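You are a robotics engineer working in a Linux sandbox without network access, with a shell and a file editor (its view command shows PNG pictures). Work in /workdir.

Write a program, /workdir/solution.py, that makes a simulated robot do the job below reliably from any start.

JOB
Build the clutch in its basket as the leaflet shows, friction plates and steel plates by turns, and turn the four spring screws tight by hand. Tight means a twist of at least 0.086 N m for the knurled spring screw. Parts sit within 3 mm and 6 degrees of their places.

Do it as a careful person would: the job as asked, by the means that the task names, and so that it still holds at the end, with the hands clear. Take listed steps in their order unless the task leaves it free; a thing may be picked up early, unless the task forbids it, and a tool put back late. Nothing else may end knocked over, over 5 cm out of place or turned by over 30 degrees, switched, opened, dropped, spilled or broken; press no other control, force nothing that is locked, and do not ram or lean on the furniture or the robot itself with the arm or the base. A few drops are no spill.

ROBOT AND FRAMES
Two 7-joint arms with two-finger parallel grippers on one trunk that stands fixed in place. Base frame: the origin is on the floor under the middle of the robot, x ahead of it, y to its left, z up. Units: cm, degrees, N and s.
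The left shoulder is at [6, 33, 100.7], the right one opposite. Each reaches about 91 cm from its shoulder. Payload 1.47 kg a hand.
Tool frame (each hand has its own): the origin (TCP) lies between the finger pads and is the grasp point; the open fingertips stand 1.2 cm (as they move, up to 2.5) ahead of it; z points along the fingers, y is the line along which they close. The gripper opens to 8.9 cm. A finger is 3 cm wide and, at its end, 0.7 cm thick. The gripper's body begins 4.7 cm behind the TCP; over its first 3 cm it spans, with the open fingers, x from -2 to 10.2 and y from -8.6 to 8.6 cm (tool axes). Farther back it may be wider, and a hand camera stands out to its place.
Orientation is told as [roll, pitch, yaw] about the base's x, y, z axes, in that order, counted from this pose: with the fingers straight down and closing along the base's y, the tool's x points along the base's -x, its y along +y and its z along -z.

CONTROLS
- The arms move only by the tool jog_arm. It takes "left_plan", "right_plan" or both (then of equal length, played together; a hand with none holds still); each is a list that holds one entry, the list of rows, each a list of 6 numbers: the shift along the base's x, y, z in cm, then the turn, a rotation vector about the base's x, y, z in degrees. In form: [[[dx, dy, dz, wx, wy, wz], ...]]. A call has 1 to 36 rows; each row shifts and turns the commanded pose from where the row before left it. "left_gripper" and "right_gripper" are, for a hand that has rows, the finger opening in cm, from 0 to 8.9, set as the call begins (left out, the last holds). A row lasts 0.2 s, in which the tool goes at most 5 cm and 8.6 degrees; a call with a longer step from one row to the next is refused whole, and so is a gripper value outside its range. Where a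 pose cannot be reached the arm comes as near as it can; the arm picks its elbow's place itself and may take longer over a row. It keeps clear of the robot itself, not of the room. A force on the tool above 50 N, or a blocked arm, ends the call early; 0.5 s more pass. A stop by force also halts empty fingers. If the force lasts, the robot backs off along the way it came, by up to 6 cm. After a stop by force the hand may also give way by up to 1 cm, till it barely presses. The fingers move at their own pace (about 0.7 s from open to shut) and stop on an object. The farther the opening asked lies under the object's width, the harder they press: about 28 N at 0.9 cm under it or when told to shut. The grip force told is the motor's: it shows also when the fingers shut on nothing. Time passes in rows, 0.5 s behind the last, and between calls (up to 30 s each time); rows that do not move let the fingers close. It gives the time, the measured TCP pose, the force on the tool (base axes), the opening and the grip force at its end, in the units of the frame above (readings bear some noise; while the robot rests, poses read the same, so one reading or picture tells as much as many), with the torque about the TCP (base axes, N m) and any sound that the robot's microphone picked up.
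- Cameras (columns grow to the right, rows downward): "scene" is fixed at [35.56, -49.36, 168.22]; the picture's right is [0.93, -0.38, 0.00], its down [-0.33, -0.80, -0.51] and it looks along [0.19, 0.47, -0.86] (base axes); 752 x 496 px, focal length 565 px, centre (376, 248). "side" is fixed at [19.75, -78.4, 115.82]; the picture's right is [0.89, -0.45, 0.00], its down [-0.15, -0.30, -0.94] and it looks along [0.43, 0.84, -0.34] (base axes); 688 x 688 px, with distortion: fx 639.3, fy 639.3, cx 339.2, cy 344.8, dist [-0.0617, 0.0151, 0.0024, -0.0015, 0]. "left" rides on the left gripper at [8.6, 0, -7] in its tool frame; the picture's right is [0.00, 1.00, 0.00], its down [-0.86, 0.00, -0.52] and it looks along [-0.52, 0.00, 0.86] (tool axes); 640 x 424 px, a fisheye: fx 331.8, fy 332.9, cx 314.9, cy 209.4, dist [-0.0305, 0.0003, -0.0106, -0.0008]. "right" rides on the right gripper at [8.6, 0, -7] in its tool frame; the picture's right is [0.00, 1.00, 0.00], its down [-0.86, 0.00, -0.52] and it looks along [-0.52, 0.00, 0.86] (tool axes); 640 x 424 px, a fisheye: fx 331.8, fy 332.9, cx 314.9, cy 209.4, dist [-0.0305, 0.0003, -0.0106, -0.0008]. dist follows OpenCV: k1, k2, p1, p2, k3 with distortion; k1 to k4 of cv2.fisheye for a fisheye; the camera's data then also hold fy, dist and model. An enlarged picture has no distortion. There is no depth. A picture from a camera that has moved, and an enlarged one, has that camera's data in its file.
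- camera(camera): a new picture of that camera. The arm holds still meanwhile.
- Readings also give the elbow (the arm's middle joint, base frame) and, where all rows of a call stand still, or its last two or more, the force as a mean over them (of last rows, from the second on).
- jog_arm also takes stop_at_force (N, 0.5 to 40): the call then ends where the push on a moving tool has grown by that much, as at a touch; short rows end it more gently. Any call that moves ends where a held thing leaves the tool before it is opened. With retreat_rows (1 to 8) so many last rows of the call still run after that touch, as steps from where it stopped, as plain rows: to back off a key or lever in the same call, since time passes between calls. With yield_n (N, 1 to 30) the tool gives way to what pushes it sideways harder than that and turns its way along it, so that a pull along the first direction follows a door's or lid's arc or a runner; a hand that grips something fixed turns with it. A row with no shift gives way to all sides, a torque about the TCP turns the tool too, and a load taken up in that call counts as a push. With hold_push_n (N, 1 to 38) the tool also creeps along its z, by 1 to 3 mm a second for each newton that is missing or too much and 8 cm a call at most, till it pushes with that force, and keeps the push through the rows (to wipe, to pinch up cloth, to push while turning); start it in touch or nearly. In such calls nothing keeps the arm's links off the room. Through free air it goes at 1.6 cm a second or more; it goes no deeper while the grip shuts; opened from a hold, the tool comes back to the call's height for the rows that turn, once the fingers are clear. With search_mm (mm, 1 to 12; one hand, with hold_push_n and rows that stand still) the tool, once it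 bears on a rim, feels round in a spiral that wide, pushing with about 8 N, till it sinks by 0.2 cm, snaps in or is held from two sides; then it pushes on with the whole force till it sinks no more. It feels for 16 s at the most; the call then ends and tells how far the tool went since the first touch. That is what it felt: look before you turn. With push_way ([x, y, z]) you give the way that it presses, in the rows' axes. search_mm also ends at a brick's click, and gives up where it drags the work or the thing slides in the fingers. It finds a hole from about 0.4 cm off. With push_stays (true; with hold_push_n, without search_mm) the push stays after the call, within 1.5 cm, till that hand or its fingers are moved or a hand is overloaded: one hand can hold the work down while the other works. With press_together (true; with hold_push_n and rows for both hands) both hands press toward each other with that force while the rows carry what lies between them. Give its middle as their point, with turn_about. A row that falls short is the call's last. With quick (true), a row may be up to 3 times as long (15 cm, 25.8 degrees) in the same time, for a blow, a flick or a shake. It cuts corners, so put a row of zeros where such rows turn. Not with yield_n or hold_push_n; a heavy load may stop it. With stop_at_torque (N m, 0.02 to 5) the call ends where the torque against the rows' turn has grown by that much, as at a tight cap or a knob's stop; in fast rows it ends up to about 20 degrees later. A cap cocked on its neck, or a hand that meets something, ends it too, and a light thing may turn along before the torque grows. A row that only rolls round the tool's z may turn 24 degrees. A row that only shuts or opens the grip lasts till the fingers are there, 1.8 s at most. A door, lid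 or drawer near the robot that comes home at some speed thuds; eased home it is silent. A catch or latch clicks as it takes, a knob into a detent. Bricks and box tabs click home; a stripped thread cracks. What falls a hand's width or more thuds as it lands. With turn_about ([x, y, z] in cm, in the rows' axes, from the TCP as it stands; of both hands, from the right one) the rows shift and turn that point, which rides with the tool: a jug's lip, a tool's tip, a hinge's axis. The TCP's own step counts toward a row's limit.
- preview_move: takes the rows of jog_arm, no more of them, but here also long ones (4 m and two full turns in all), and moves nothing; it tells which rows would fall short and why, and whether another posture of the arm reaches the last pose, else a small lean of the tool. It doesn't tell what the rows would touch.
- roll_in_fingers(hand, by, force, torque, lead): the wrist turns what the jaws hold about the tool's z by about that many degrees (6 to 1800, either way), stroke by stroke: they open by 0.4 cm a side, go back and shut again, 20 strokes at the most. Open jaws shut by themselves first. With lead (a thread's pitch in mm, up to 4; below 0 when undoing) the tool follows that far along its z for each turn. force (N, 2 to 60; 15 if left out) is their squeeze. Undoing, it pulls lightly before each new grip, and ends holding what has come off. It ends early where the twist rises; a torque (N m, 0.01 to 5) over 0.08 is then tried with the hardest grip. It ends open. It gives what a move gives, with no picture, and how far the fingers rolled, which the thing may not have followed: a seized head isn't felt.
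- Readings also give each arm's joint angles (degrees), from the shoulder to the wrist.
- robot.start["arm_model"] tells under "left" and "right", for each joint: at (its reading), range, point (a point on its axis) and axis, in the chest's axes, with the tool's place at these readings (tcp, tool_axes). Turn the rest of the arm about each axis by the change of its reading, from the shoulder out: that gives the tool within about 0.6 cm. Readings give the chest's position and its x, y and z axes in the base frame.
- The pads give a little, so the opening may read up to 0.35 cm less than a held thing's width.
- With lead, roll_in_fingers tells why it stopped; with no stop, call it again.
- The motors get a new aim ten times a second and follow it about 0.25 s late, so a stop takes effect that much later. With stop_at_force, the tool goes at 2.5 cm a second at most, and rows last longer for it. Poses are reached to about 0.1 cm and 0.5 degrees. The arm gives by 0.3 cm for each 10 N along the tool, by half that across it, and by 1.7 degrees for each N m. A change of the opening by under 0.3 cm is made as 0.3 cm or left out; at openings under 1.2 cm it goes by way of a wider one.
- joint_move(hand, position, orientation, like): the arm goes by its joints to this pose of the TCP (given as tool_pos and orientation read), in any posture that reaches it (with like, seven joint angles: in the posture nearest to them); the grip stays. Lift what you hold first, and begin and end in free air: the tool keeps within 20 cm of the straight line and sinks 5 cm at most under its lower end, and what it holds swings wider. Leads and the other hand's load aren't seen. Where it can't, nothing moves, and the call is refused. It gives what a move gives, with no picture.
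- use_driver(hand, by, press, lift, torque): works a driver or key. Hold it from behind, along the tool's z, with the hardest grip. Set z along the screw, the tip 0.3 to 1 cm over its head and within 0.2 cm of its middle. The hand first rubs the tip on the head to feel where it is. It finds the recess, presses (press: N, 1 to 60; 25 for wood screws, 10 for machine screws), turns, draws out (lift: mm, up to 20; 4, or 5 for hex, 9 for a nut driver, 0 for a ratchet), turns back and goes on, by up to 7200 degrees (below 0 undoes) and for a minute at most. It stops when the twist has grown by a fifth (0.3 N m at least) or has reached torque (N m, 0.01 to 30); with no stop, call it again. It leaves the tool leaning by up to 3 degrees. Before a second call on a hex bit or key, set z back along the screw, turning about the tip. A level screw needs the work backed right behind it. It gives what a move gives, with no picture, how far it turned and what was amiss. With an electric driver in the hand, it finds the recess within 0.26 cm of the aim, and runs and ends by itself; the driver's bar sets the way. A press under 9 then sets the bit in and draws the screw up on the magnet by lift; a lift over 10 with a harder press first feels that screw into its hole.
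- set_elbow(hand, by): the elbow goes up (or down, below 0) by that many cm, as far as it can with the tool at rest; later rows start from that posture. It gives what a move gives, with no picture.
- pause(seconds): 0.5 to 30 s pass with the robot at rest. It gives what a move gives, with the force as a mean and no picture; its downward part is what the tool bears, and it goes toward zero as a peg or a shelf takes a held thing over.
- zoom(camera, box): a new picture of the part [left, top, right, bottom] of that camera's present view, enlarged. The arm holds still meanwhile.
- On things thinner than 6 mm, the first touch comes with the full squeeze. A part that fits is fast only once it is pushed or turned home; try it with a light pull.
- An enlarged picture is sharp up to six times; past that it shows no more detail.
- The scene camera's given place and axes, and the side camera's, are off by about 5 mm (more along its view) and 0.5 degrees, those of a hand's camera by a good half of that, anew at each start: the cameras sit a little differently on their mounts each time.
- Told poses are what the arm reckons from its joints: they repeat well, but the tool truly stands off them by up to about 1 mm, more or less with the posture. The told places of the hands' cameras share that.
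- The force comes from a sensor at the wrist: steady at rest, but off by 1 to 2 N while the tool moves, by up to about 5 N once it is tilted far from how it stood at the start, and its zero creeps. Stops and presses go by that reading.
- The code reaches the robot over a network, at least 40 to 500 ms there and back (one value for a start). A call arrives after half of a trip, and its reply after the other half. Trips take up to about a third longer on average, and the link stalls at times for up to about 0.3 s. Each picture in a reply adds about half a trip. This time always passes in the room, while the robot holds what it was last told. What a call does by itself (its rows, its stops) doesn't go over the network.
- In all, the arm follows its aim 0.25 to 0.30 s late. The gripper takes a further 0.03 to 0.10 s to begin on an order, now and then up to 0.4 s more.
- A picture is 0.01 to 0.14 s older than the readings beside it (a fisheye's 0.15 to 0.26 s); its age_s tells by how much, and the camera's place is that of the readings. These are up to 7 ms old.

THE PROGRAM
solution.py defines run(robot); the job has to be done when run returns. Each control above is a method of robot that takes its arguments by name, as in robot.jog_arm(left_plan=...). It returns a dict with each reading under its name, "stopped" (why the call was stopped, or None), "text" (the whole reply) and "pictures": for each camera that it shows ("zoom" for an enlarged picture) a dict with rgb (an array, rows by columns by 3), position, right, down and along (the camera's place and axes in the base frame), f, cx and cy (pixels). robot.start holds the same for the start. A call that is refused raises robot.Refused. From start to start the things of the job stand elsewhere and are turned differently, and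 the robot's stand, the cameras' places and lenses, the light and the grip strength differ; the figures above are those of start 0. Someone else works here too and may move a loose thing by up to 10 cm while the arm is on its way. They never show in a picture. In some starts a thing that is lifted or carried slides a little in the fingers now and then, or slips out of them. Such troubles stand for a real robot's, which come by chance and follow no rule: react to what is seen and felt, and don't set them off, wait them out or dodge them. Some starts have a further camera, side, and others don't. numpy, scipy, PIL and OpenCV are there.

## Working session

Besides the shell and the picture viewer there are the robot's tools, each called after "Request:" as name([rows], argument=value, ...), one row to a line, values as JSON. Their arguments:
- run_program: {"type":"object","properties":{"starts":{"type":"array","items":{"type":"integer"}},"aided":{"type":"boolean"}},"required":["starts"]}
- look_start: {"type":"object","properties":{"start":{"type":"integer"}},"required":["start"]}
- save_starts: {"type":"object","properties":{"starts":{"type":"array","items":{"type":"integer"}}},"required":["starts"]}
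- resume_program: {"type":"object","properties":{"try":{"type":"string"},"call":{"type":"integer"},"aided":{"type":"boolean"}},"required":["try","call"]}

Start 0 reads:
time: 0.0
left_tool_pos: [37.95, 9.75, 109.28]
left_orientation: [0.0, 0.0, 0.0]
left_contact_force: [0.0, 0.0, 0.0]
left_wrist_torque: [0.0, 0.0, 0.0]
left_opening: 8.89
left_finger_force: 0.1
left_joint angles: [50.3, -16.4, -12.0, 112.8, -3.4, 83.3, -140.8]
left_elbow: [4.7, 36.31, 130.29]
right_tool_pos: [39.06, -24.75, 109.2]
right_orientation: [0.0, 0.0, 0.0]
right_contact_force: [0.0, 0.0, 0.0]
right_wrist_torque: [0.0, 0.0, 0.0]
right_opening: 8.89
right_finger_force: 0.1
right_joint angles: [75.9, -40.5, -41.5, 120.1, -25.5, 92.2, -139.2]
right_elbow: [5.41, -49.41, 125.52]
chest position: [0.0, -0.0, 100.7]
chest axes: [[1.0, -0.0002, 0.0], [0.0002, 1.0, 0.0], [0.0, 0.0, 1.0]]
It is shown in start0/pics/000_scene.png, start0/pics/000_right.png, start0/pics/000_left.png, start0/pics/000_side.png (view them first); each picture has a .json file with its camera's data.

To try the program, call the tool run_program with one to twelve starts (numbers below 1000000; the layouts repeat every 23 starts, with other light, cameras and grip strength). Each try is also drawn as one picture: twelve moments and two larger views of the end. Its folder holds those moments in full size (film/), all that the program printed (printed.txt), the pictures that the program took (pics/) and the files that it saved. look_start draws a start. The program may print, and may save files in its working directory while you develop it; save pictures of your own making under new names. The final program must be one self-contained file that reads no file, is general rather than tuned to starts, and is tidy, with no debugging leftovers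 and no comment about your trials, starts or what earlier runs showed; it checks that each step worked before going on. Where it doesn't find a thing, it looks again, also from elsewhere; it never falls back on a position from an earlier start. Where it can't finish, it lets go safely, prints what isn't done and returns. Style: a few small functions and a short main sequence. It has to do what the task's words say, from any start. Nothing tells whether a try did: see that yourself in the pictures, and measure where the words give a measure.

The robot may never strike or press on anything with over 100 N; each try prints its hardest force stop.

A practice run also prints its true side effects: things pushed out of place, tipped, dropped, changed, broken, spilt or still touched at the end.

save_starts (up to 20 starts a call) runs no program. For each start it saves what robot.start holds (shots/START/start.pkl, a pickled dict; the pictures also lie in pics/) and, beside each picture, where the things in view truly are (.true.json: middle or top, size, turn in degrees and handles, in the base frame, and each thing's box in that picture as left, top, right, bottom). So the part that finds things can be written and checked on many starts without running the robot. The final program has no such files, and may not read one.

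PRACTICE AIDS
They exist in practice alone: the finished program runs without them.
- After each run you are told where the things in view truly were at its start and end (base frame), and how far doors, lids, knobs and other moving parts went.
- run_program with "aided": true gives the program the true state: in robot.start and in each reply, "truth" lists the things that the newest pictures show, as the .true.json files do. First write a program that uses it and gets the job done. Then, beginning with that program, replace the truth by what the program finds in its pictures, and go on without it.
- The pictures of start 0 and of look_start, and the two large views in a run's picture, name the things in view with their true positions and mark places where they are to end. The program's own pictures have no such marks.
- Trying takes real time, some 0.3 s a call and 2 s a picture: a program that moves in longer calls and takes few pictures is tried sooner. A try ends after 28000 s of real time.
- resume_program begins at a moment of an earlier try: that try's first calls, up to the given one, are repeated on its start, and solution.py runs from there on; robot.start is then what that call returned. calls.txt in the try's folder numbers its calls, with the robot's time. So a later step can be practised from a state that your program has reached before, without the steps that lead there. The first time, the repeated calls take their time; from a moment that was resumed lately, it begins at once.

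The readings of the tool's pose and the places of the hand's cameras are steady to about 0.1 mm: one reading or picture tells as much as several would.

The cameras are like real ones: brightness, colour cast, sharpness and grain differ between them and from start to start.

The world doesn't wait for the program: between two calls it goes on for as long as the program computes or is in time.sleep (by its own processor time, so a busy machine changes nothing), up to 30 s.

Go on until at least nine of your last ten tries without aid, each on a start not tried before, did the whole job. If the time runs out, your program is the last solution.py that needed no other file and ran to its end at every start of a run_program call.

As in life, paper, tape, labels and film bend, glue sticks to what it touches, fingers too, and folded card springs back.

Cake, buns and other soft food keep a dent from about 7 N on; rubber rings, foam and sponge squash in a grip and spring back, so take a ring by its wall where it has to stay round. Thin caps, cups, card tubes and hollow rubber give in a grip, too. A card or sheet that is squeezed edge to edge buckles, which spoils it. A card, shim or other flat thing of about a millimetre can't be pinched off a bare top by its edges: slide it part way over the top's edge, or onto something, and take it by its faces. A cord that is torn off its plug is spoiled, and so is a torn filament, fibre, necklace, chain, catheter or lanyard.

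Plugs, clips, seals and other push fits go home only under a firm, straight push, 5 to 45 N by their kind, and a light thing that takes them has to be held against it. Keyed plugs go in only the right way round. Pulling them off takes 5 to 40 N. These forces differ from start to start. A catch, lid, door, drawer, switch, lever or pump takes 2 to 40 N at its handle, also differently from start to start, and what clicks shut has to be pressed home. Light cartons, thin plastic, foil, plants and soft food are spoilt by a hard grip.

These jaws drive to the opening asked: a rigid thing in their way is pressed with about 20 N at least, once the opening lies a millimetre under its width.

```bash
cd /workdir; ls -laR . | head -50; cat start0/pics/*.json; nproc; free -g; python3 -c "import cv2, scipy, numpy; print(cv2.__version__, scipy.__version__, numpy.__version__)"
```

```text
.:
total 16
drwxr-xr-x  4 agent agent 4096 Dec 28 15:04 .
drwxr-xr-x 22 root  root  4096 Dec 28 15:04 ..
drwxr-xr-x  2 agent agent 4096 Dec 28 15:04 pics
drwxr-xr-x  3 agent agent 4096 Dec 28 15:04 start0

./pics:
total 8
drwxr-xr-x 2 agent agent 4096 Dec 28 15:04 .
drwxr-xr-x 4 agent agent 4096 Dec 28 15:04 ..

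./start0:
total 12
drwxr-xr-x 3 agent agent 4096 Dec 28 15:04 .
drwxr-xr-x 4 agent agent 4096 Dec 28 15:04 ..
drwxr-xr-x 2 agent agent 4096 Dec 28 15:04 pics

./start0/pics:
total 1852
drwxr-xr-x 2 agent agent   4096 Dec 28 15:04 .
drwxr-xr-x 3 agent agent   4096 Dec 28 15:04 ..
-rw-r--r-- 1 agent agent    272 Jan  1  1970 000_left.json
-rw-r--r-- 1 agent agent 359955 Jan  1  1970 000_left.png
-rw-r--r-- 1 agent agent    273 Jan  1  1970 000_right.json
-rw-r--r-- 1 agent agent 347623 Jan  1  1970 000_right.png
-rw-r--r-- 1 agent agent    194 Jan  1  1970 000_scene.json
-rw-r--r-- 1 agent agent 572438 Jan  1  1970 000_scene.png
-rw-r--r-- 1 agent agent    274 Jan  1  1970 000_side.json
-rw-r--r-- 1 agent agent 589658 Jan  1  1970 000_side.png
{"position": [29.34, 9.87, 116.19], "right": [-0.0001, 1.0, -0.0004], "down": [0.8561, 0.0002, 0.5169], "along": [0.5169, -0.0002, -0.8561], "f": 331.8, "cx": 314.9, "cy": 209.4, "fy": 332.9, "dist": [-0.0305, 0.0003, -0.0106, -0.0008], "model": "fisheye", "age_s": 0.203}{"position": [30.46, -24.8, 116.21], "right": [-0.0005, 1.0, -0.0004], "down": [0.8558, 0.0006, 0.5172], "along": [0.5172, -0.0001, -0.8558], "f": 331.8, "cx": 314.9, "cy": 209.4, "fy": 332.9, "dist": [-0.0305, 0.0003, -0.0106, -0.0008], "model": "fisheye", "age_s": 0.216}{"position": [35.56, -49.36, 168.22], "right": [0.925, -0.38, 0.0], "down": [-0.3279, -0.7981, -0.5054], "along": [0.1921, 0.4675, -0.8629], "f": 564.9, "cx": 376.0, "cy": 248.0, "age_s": 0.044}{"position": [19.75, -78.4, 115.82], "right": [0.8918, -0.4524, 0.0], "down": [-0.1529, -0.3015, -0.9411], "along": [0.4258, 0.8393, -0.338], "f": 639.3, "cx": 339.2, "cy": 344.8, "fy": 639.3, "dist": [-0.0617, 0.0151, 0.0024, -0.0015, 0], "model": "radial", "age_s": 0.029}2
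               total        used        free      shared  buff/cache   available
Mem:               3           0           3           0           0           3
Swap:              0           0           0
4.12.0 1.16.1 2.3.5
```

View /workdir/start0/pics/000_scene.png

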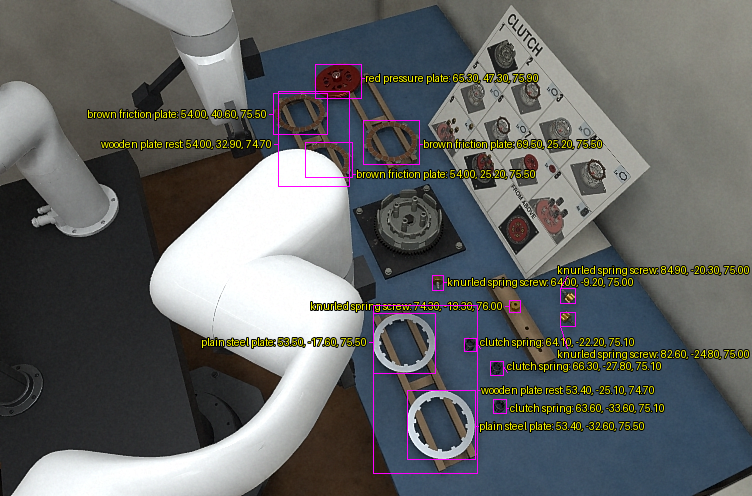

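View /workdir/start0/pics/000_right.png

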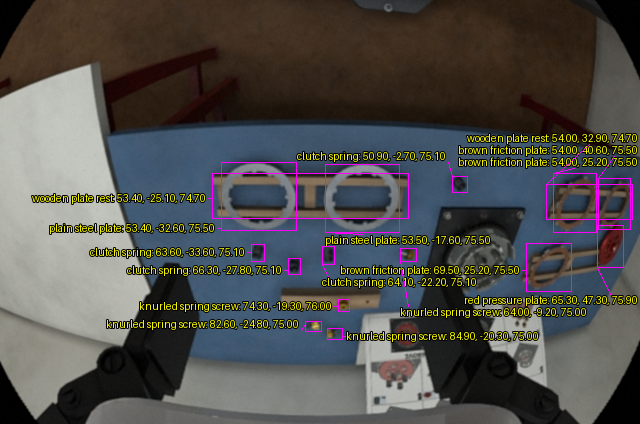

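View /workdir/start0/pics/000_left.png

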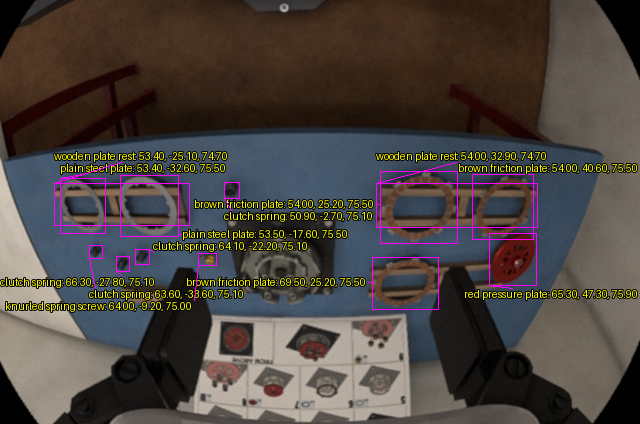

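View /workdir/start0/pics/000_side.png

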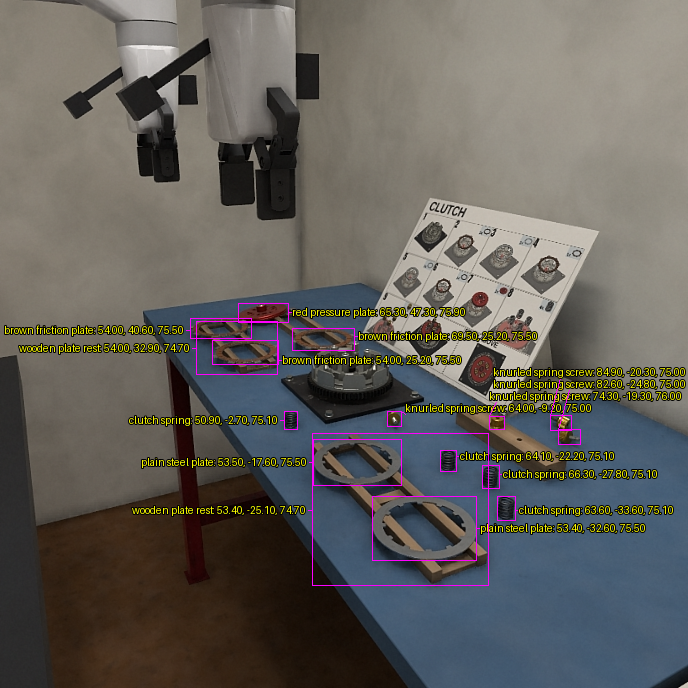

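Request:
save_starts(starts=[0,1,2,3,4,5,6,7,8,9,10,11,12])

```text
shots/0: start.pkl, pics/000_scene.true.json, pics/000_right.true.json, pics/000_left.true.json, pics/000_side.true.json
shots/1: start.pkl, pics/000_scene.true.json, pics/000_right.true.json, pics/000_left.true.json, pics/000_side.true.json
shots/2: start.pkl, pics/000_scene.true.json, pics/000_right.true.json, pics/000_left.true.json, pics/000_side.true.json
shots/3: start.pkl, pics/000_scene.true.json, pics/000_right.true.json, pics/000_left.true.json, pics/000_side.true.json
shots/4: start.pkl, pics/000_scene.true.json, pics/000_right.true.json, pics/000_left.true.json, pics/000_side.true.json
shots/5: start.pkl, pics/000_scene.true.json, pics/000_right.true.json, pics/000_left.true.json, pics/000_side.true.json
shots/6: start.pkl, pics/000_scene.true.json, pics/000_right.true.json, pics/000_left.true.json, pics/000_side.true.json
shots/7: start.pkl, pics/000_scene.true.json, pics/000_right.true.json, pics/000_left.true.json, pics/000_side.true.json
shots/8: start.pkl, pics/000_scene.true.json, pics/000_right.true.json, pics/000_left.true.json, pics/000_side.true.json
shots/9: start.pkl, pics/000_scene.true.json, pics/000_right.true.json, pics/000_left.true.json, pics/000_side.true.json
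shots/10: start.pkl, pics/000_scene.true.json, pics/000_right.true.json, pics/000_left.true.json, pics/000_side.true.json
shots/11: start.pkl, pics/000_scene.true.json, pics/000_right.true.json, pics/000_left.true.json, pics/000_side.true.json
shots/12: start.pkl, pics/000_scene.true.json, pics/000_right.true.json, pics/000_left.true.json, pics/000_side.true.json
```

```bash
cd /workdir; ls -la shots/0 shots/0/pics; cat shots/0/pics/000_scene.true.json; python3 -c "
import pickle
s=pickle.load(open('shots/0/start.pkl','rb'))
for k,v in s.items():
    if k=='pictures':
        for c,p in v.items(): print(c,{a:(b if a!='rgb' else b.shape) for a,b in p.items()})
    else: print(k,v)
"
```

```text
shots/0:
total 4088
drwxr-xr-x  3 agent agent    4096 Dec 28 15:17 .
drwxr-xr-x 15 agent agent    4096 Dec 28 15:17 ..
drwxr-xr-x  2 agent agent    4096 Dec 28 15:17 pics
-rw-r--r--  1 agent agent 4172520 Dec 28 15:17 start.pkl

shots/0/pics:
total 1856
drwxr-xr-x 2 agent agent   4096 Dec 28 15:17 .
drwxr-xr-x 3 agent agent   4096 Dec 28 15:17 ..
-rw-r--r-- 1 agent agent    272 Jan  1  1970 000_left.json
-rw-r--r-- 1 agent agent 353011 Jan  1  1970 000_left.png
-rw-r--r-- 1 agent agent   2654 Jan  1  1970 000_left.true.json
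-rw-r--r-- 1 agent agent    273 Jan  1  1970 000_right.json
-rw-r--r-- 1 agent agent 331868 Jan  1  1970 000_right.png
-rw-r--r-- 1 agent agent   2744 Jan  1  1970 000_right.true.json
-rw-r--r-- 1 agent agent    194 Jan  1  1970 000_scene.json
-rw-r--r-- 1 agent agent 569230 Jan  1  1970 000_scene.png
-rw-r--r-- 1 agent agent   2711 Jan  1  1970 000_scene.true.json
-rw-r--r-- 1 agent agent    274 Jan  1  1970 000_side.json
-rw-r--r-- 1 agent agent 594577 Jan  1  1970 000_side.png
-rw-r--r-- 1 agent agent   2744 Jan  1  1970 000_side.true.json
{"time_s": 0.0, "things": [{"name": "brown friction plate", "centre": [54.0, 25.2, 75.5], "size": [12.1, 12.1, 0.3], "yaw": -90.0, "tilt": 0, "foot_top_z": [75.4, 75.7], "box": [305, 142, 352, 177]}, {"name": "plain steel plate", "centre": [53.5, -17.6, 75.5], "size": [10.9, 10.9, 0.2], "yaw": -80.0, "tilt": 0, "foot_top_z": [75.4, 75.6], "box": [373, 313, 435, 373]}, {"name": "brown friction plate", "centre": [54.0, 40.6, 75.5], "size": [12.1, 12.1, 0.3], "yaw": -72.0, "tilt": 0, "foot_top_z": [75.4, 75.7], "box": [273, 93, 327, 134]}, {"name": "plain steel plate", "centre": [53.4, -32.6, 75.5], "size": [10.9, 10.9, 0.2], "yaw": -58.0, "tilt": 0, "foot_top_z": [75.4, 75.6], "box": [407, 390, 475, 459]}, {"name": "brown friction plate", "centre": [69.5, 25.2, 75.5], "size": [12.1, 12.1, 0.3], "yaw": -54.0, "tilt": 0, "foot_top_z": [75.4, 75.7], "box": [363, 120, 419, 164]}, {"name": "red pressure plate", "centre": [65.3, 47.3, 75.9], "size": [10.9, 10.9, 2.1], "yaw": 125.0, "tilt": 9, "foot_top_z": [73.8, 78.0], "box": [315, 64, 361, 98]}, {"name": "clutch spring", "centre": [50.9, -2.7, 75.1], "size": [1.8, 1.8, 2.2], "yaw": -34.0, "tilt": 0, "foot_top_z": [74.0, 76.2]}, {"name": "clutch spring", "centre": [64.1, -22.2, 75.1], "size":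 [1.8, 1.8, 2.2], "yaw": 165.0, "tilt": 0, "foot_top_z": [74.0, 76.2], "box": [464, 338, 476, 351]}, {"name": "clutch spring", "centre": [66.3, -27.8, 75.1], "size": [1.8, 1.8, 2.2], "yaw": 68.0, "tilt": 0, "foot_top_z": [74.0, 76.2], "box": [490, 361, 503, 375]}, {"name": "clutch spring", "centre": [63.6, -33.6, 75.1], "size": [1.8, 1.8, 2.2], "yaw": -62.0, "tilt": 0, "foot_top_z": [74.0, 76.2], "box": [493, 399, 506, 413]}, {"name": "knurled spring screw", "centre": [64.0, -9.2, 75.0], "size": [2.0, 2.0, 2.7], "yaw": 67.0, "tilt": 99, "foot_top_z": [73.9, 76.2], "box": [432, 275, 443, 290]}, {"name": "knurled spring screw", "centre": [74.3, -19.3, 76.0], "size": [2.0, 2.0, 2.7], "yaw": -89.0, "tilt": 0, "foot_top_z": [74.7, 77.4], "box": [509, 300, 520, 312]}, {"name": "knurled spring screw", "centre": [82.6, -24.8, 75.0], "size": [2.0, 2.0, 2.7], "yaw": 51.0, "tilt": 98, "foot_top_z": [73.7, 76.4], "box": [560, 312, 575, 326]}, {"name": "knurled spring screw", "centre": [84.9, -20.3, 75.0], "size": [2.0, 2.0, 2.7], "yaw": -17.0, "tilt": 98, "foot_top_z": [73.7, 76.4], "box": [560, 288, 575, 303]}, {"name": "wooden plate rest", "centre": [53.4, -25.1, 74.7], "size": [28.0, 6.6, 1.4], "yaw": -91.0, "tilt": 0, "foot_top_z": [74.0, 75.4], "box": [373, 305, 477, 473]}, {"name": "wooden plate rest", "centre": [54.0, 32.9, 74.7], "size": [28.0, 6.6, 1.4], "yaw": -90.0, "tilt": 0, "foot_top_z": [74.0, 75.4], "box": [278, 91, 349, 186]}]}stopped None
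text time: 0.0
left_tool_pos: [37.95, 9.75, 109.28]
left_orientation: [0.0, 0.0, 0.0]
left_contact_force: [0.0, 0.0, 0.0]
left_wrist_torque: [0.0, 0.0, 0.0]
left_opening: 8.89
left_finger_force: 0.1
left_joint angles: [50.3, -16.4, -12.0, 112.8, -3.4, 83.3, -140.8]
left_elbow: [4.7, 36.31, 130.29]
right_tool_pos: [39.06, -24.75, 109.2]
right_orientation: [0.0, 0.0, 0.0]
right_contact_force: [0.0, 0.0, 0.0]
right_wrist_torque: [0.0, 0.0, 0.0]
right_opening: 8.89
right_finger_force: 0.1
right_joint angles: [75.9, -40.5, -41.5, 120.1, -25.5, 92.2, -139.2]
right_elbow: [5.41, -49.41, 125.52]
chest position: [0.0, -0.0, 100.7]
chest axes: [[1.0, -0.0002, 0.0], [0.0002, 1.0, 0.0], [0.0, 0.0, 1.0]]
time 0.0
left_tool_pos [37.95, 9.75, 109.28]
left_orientation [0.0, 0.0, 0.0]
left_contact_force [0.0, 0.0, 0.0]
left_wrist_torque [0.0, 0.0, 0.0]
left_opening 8.89
left_finger_force 0.1
left_joint angles [50.3, -16.4, -12.0, 112.8, -3.4, 83.3, -140.8]
left_elbow [4.7, 36.31, 130.29]
right_tool_pos [39.06, -24.75, 109.2]
right_orientation [0.0, 0.0, 0.0]
right_contact_force [0.0, 0.0, 0.0]
right_wrist_torque [0.0, 0.0, 0.0]
right_opening 8.89
right_finger_force 0.1
right_joint angles [75.9, -40.5, -41.5, 120.1, -25.5, 92.2, -139.2]
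right_elbow [5.41, -49.41, 125.52]
chest position [0.0, -0.0, 100.7]
chest axes [[1.0, -0.0002, 0.0], [0.0002, 1.0, 0.0], [0.0, 0.0, 1.0]]
scene {'position': array([ 35.56, -49.36, 168.22]), 'right': array([ 0.925, -0.38 ,  0.   ]), 'down': array([-0.3279, -0.7981, -0.5054]), 'along': array([ 0.1921,  0.4675, -0.8629]), 'f': 564.9, 'cx': 376.0, 'cy': 248.0, 'age_s': 0.044, 'rgb': (496, 752, 3)}
right {'position': array([ 30.46, -24.8 , 116.21]), 'right': array([-5.e-04,  1.e+00, -4.e-04]), 'down': array([8.558e-01, 6.000e-04, 5.172e-01]), 'along': array([ 5.172e-01, -1.000e-04, -8.558e-01]), 'f': 331.8, 'cx': 314.9, 'cy': 209.4, 'fy': 332.9, 'dist': array([-0.0305,  0.0003, -0.0106, -0.0008]), 'model': 'fisheye', 'age_s': 0.216, 'rgb': (424, 640, 3)}
left {'position': array([ 29.34,   9.87, 116.19]), 'right': array([-1.e-04,  1.e+00, -4.e-04]), 'down': array([8.561e-01, 2.000e-04, 5.169e-01]), 'along': array([ 5.169e-01, -2.000e-04, -8.561e-01]), 'f': 331.8, 'cx': 314.9, 'cy': 209.4, 'fy': 332.9, 'dist': array([-0.0305,  0.0003, -0.0106, -0.0008]), 'model': 'fisheye', 'age_s': 0.203, 'rgb': (424, 640, 3)}
side {'position': array([ 19.75, -78.4 , 115.82]), 'right': array([ 0.8918, -0.4524,  0.    ]), 'down': array([-0.1529, -0.3015, -0.9411]), 'along': array([ 0.4258,  0.8393, -0.338 ]), 'f': 639.3, 'cx': 339.2, 'cy': 344.8, 'fy': 639.3, 'dist': array([-0.0617,  0.0151,  0.0024, -0.0015,  0.    ]), 'model': 'radial', 'age_s': 0.029, 'rgb': (688, 688, 3)}
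arm_model {'left': {'at': [50.3, -16.42, -11.97, 112.8, -3.41, 83.3, -140.79], 'range': [[-175.0, 175.0], [-116.0, 118.0], [-175.0, 175.0], [-3.0, 181.0], [-175.0, 175.0], [-95.0, 178.0], [-175.0, 175.0]], 'point': [[6.0, 33.0, 0.0], [6.0, 33.0, 0.0], [0.71, 39.37, 28.1], [4.69, 36.28, 29.56], [32.04, 14.56, 33.24], [32.04, 14.56, 33.24], [37.93, 9.76, 23.54]], 'axis': [[0.0, 0.0, -1.0], [0.7694, 0.6387, 0.0], [0.1806, -0.2175, -0.9592], [0.6257, 0.7779, -0.0586], [-0.7696, 0.6278, 0.1168], [0.6322, 0.7748, 0.0004], [-0.0002, -0.0003, 1.0]], 'slides': [False, False, False, False, False, False, False], 'tcp': [37.93, 9.76, 8.56], 'tool_axes': [[-1.0, 0.0, -0.0002], [0.0, 1.0, 0.0003], [0.0002, 0.0003, -1.0]]}, 'right': {'at': [75.87, -40.51, -41.5, 120.1, -25.53, 92.24, -139.17], 'range': [[-175.0, 175.0], [-116.0, 118.0], [-175.0, 175.0], [-3.0, 181.0], [-175.0, 175.0], [-95.0, 178.0], [-175.0, 175.0]], 'point': [[6.0, -33.0, 0.0], [6.0, -33.0, 0.0], [1.35, -51.46, 22.28], [5.46, -49.41, 24.83], [33.32, -29.73, 33.18], [33.32, -29.73, 33.18], [39.07, -24.76, 23.48]], 'axis': [[0.0, 0.0, 1.0], [-0.9697, 0.2442, 0.0], [-0.1586, -0.63, 0.7602], [-0.6032, 0.6714, 0.4305], [0.7558, 0.6536, 0.0397], [-0.6541, 0.7564, -0.0001], [0.0006, 0.0003, -1.0]], 'slides': [False, False, False, False, False, False, False], 'tcp': [39.08, -24.75, 8.5], 'tool_axes': [[-1.0, -0.0004, -0.0006], [-0.0004, 1.0, 0.0003], [0.0006, 0.0003, -1.0]]}}
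```

```bash
cd /workdir; python3 -c "
from PIL import Image
ims=[Image.open(f'shots/{i}/pics/000_scene.png') for i in range(13)]
print([i.size for i in ims])
for k in range(2):
    W=Image.new('RGB',(752*2,496*3))
    for j in range(6):
        W.paste(ims[1+k*6+j],((j%2)*752,(j//2)*496))
    W.save(f'/tmp/m{k}.png')
"
```

```text
[(752, 496), (752, 496), (752, 496), (752, 496), (752, 496), (752, 496), (752, 496), (752, 496), (752, 496), (752, 496), (752, 496), (752, 496), (752, 496)]
```

View /tmp/m0.png

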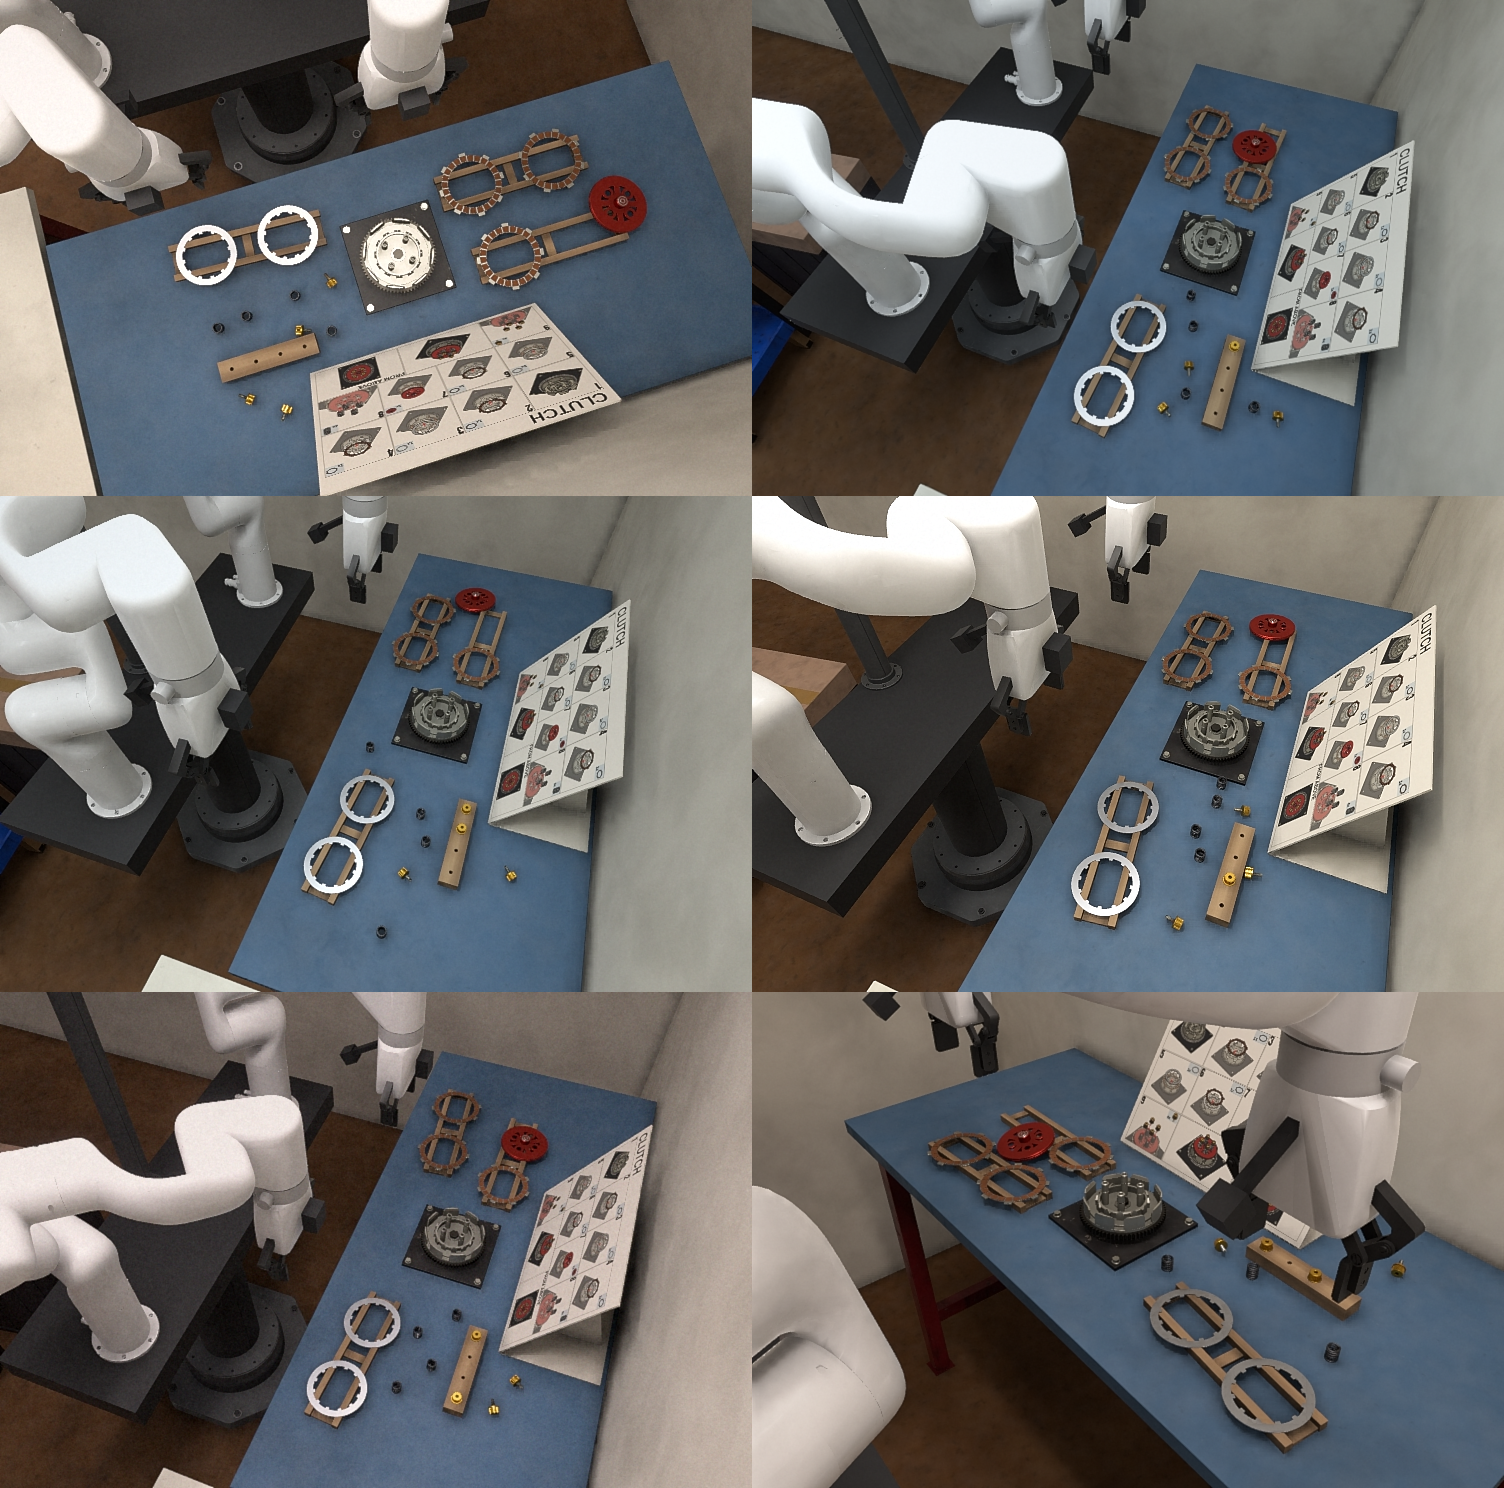

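View /tmp/m1.png

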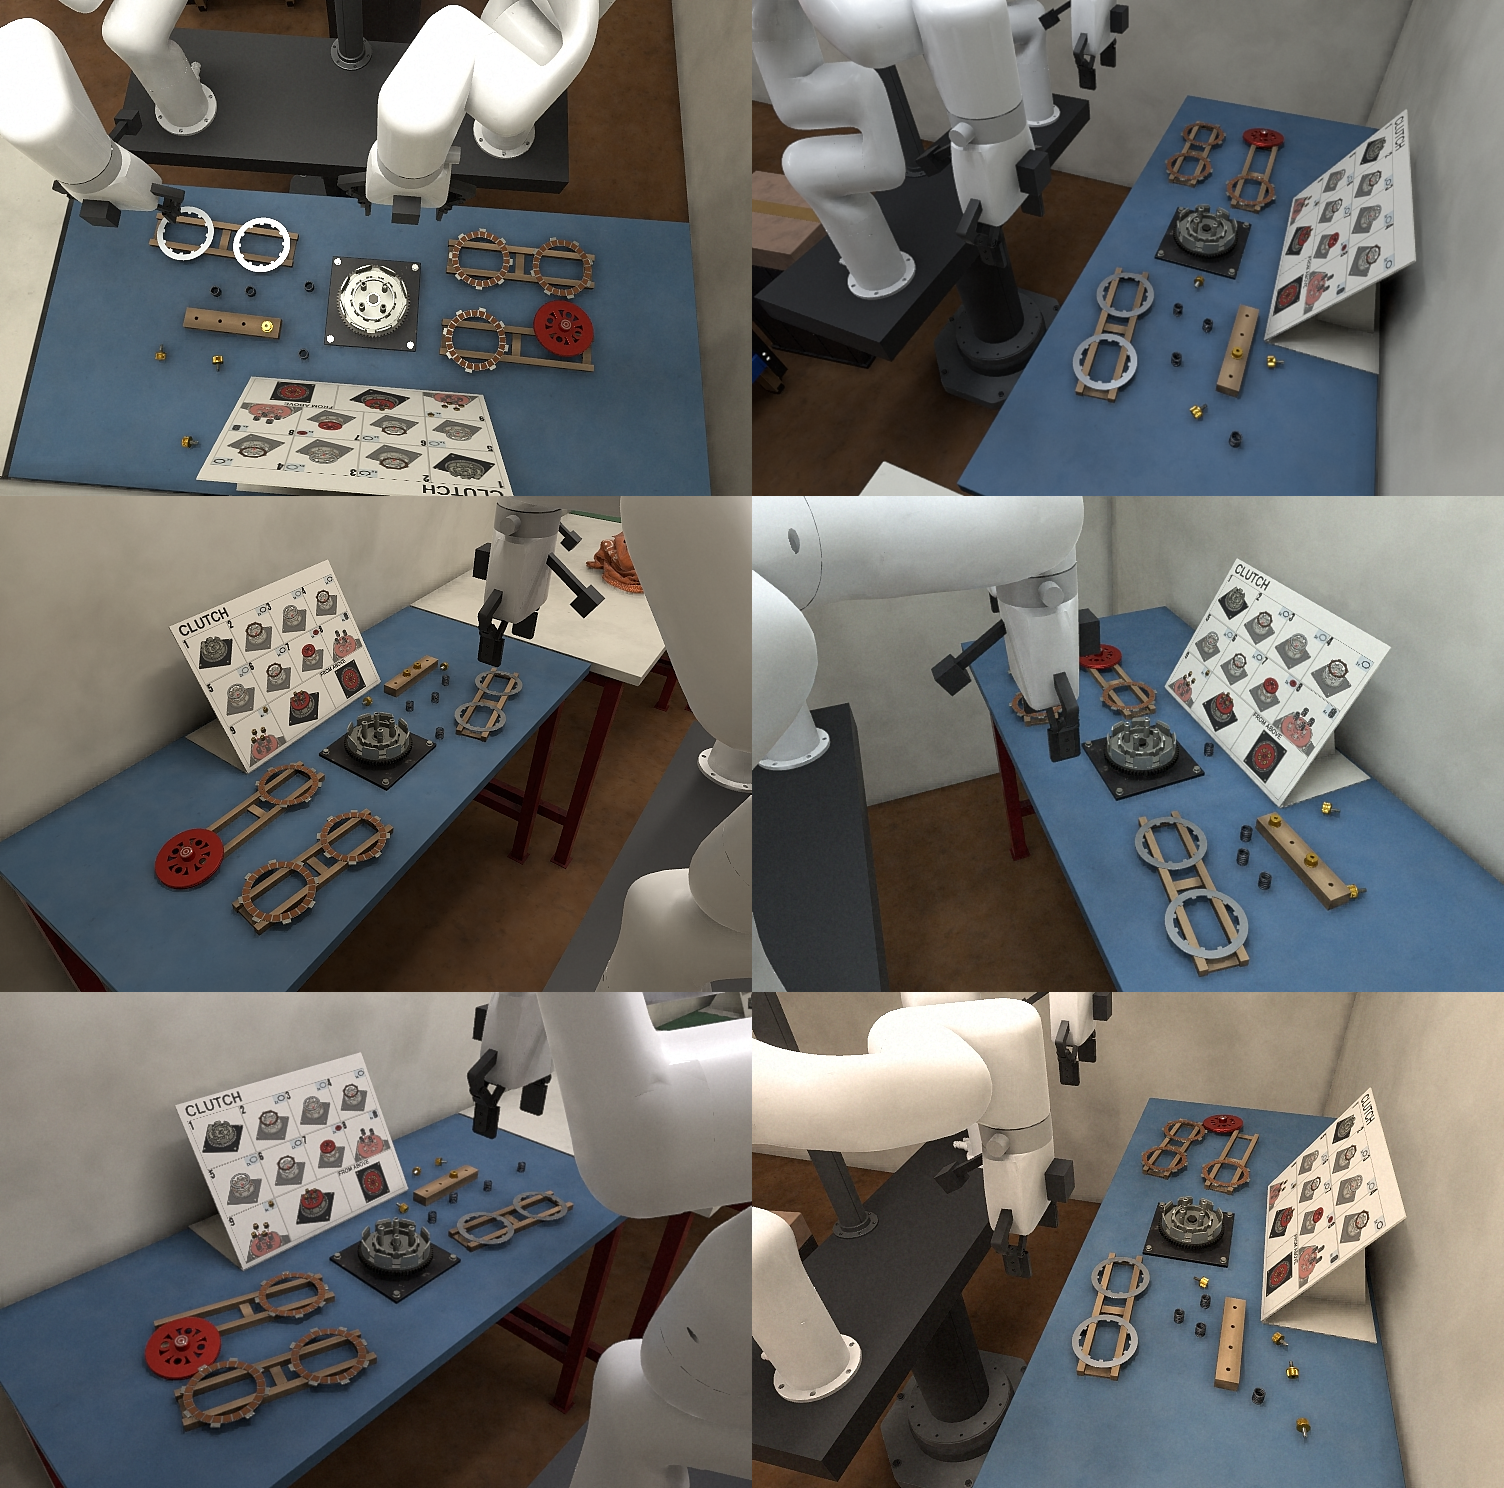

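Request:
save_starts(starts=[13,14,15,16,17,18,19,20,21,22])

```text
shots/13: start.pkl, pics/000_scene.true.json, pics/000_right.true.json, pics/000_left.true.json, pics/000_side.true.json
shots/14: start.pkl, pics/000_scene.true.json, pics/000_right.true.json, pics/000_left.true.json, pics/000_side.true.json
shots/15: start.pkl, pics/000_scene.true.json, pics/000_right.true.json, pics/000_left.true.json, pics/000_side.true.json
shots/16: start.pkl, pics/000_scene.true.json, pics/000_right.true.json, pics/000_left.true.json, pics/000_side.true.json
shots/17: start.pkl, pics/000_scene.true.json, pics/000_right.true.json, pics/000_left.true.json, pics/000_side.true.json
shots/18: start.pkl, pics/000_scene.true.json, pics/000_right.true.json, pics/000_left.true.json, pics/000_side.true.json
shots/19: start.pkl, pics/000_scene.true.json, pics/000_right.true.json, pics/000_left.true.json, pics/000_side.true.json
shots/20: start.pkl, pics/000_scene.true.json, pics/000_right.true.json, pics/000_left.true.json, pics/000_side.true.json
shots/21: start.pkl, pics/000_scene.true.json, pics/000_right.true.json, pics/000_left.true.json, pics/000_side.true.json
shots/22: start.pkl, pics/000_scene.true.json, pics/000_right.true.json, pics/000_left.true.json, pics/000_side.true.json
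```

```bash
cd /workdir; ls; ls shots
```

```text
pics
shots
start0
0
1
10
11
12
13
14
15
16
17
18
19
2
20
21
22
3
4
5
6
7
8
9
```

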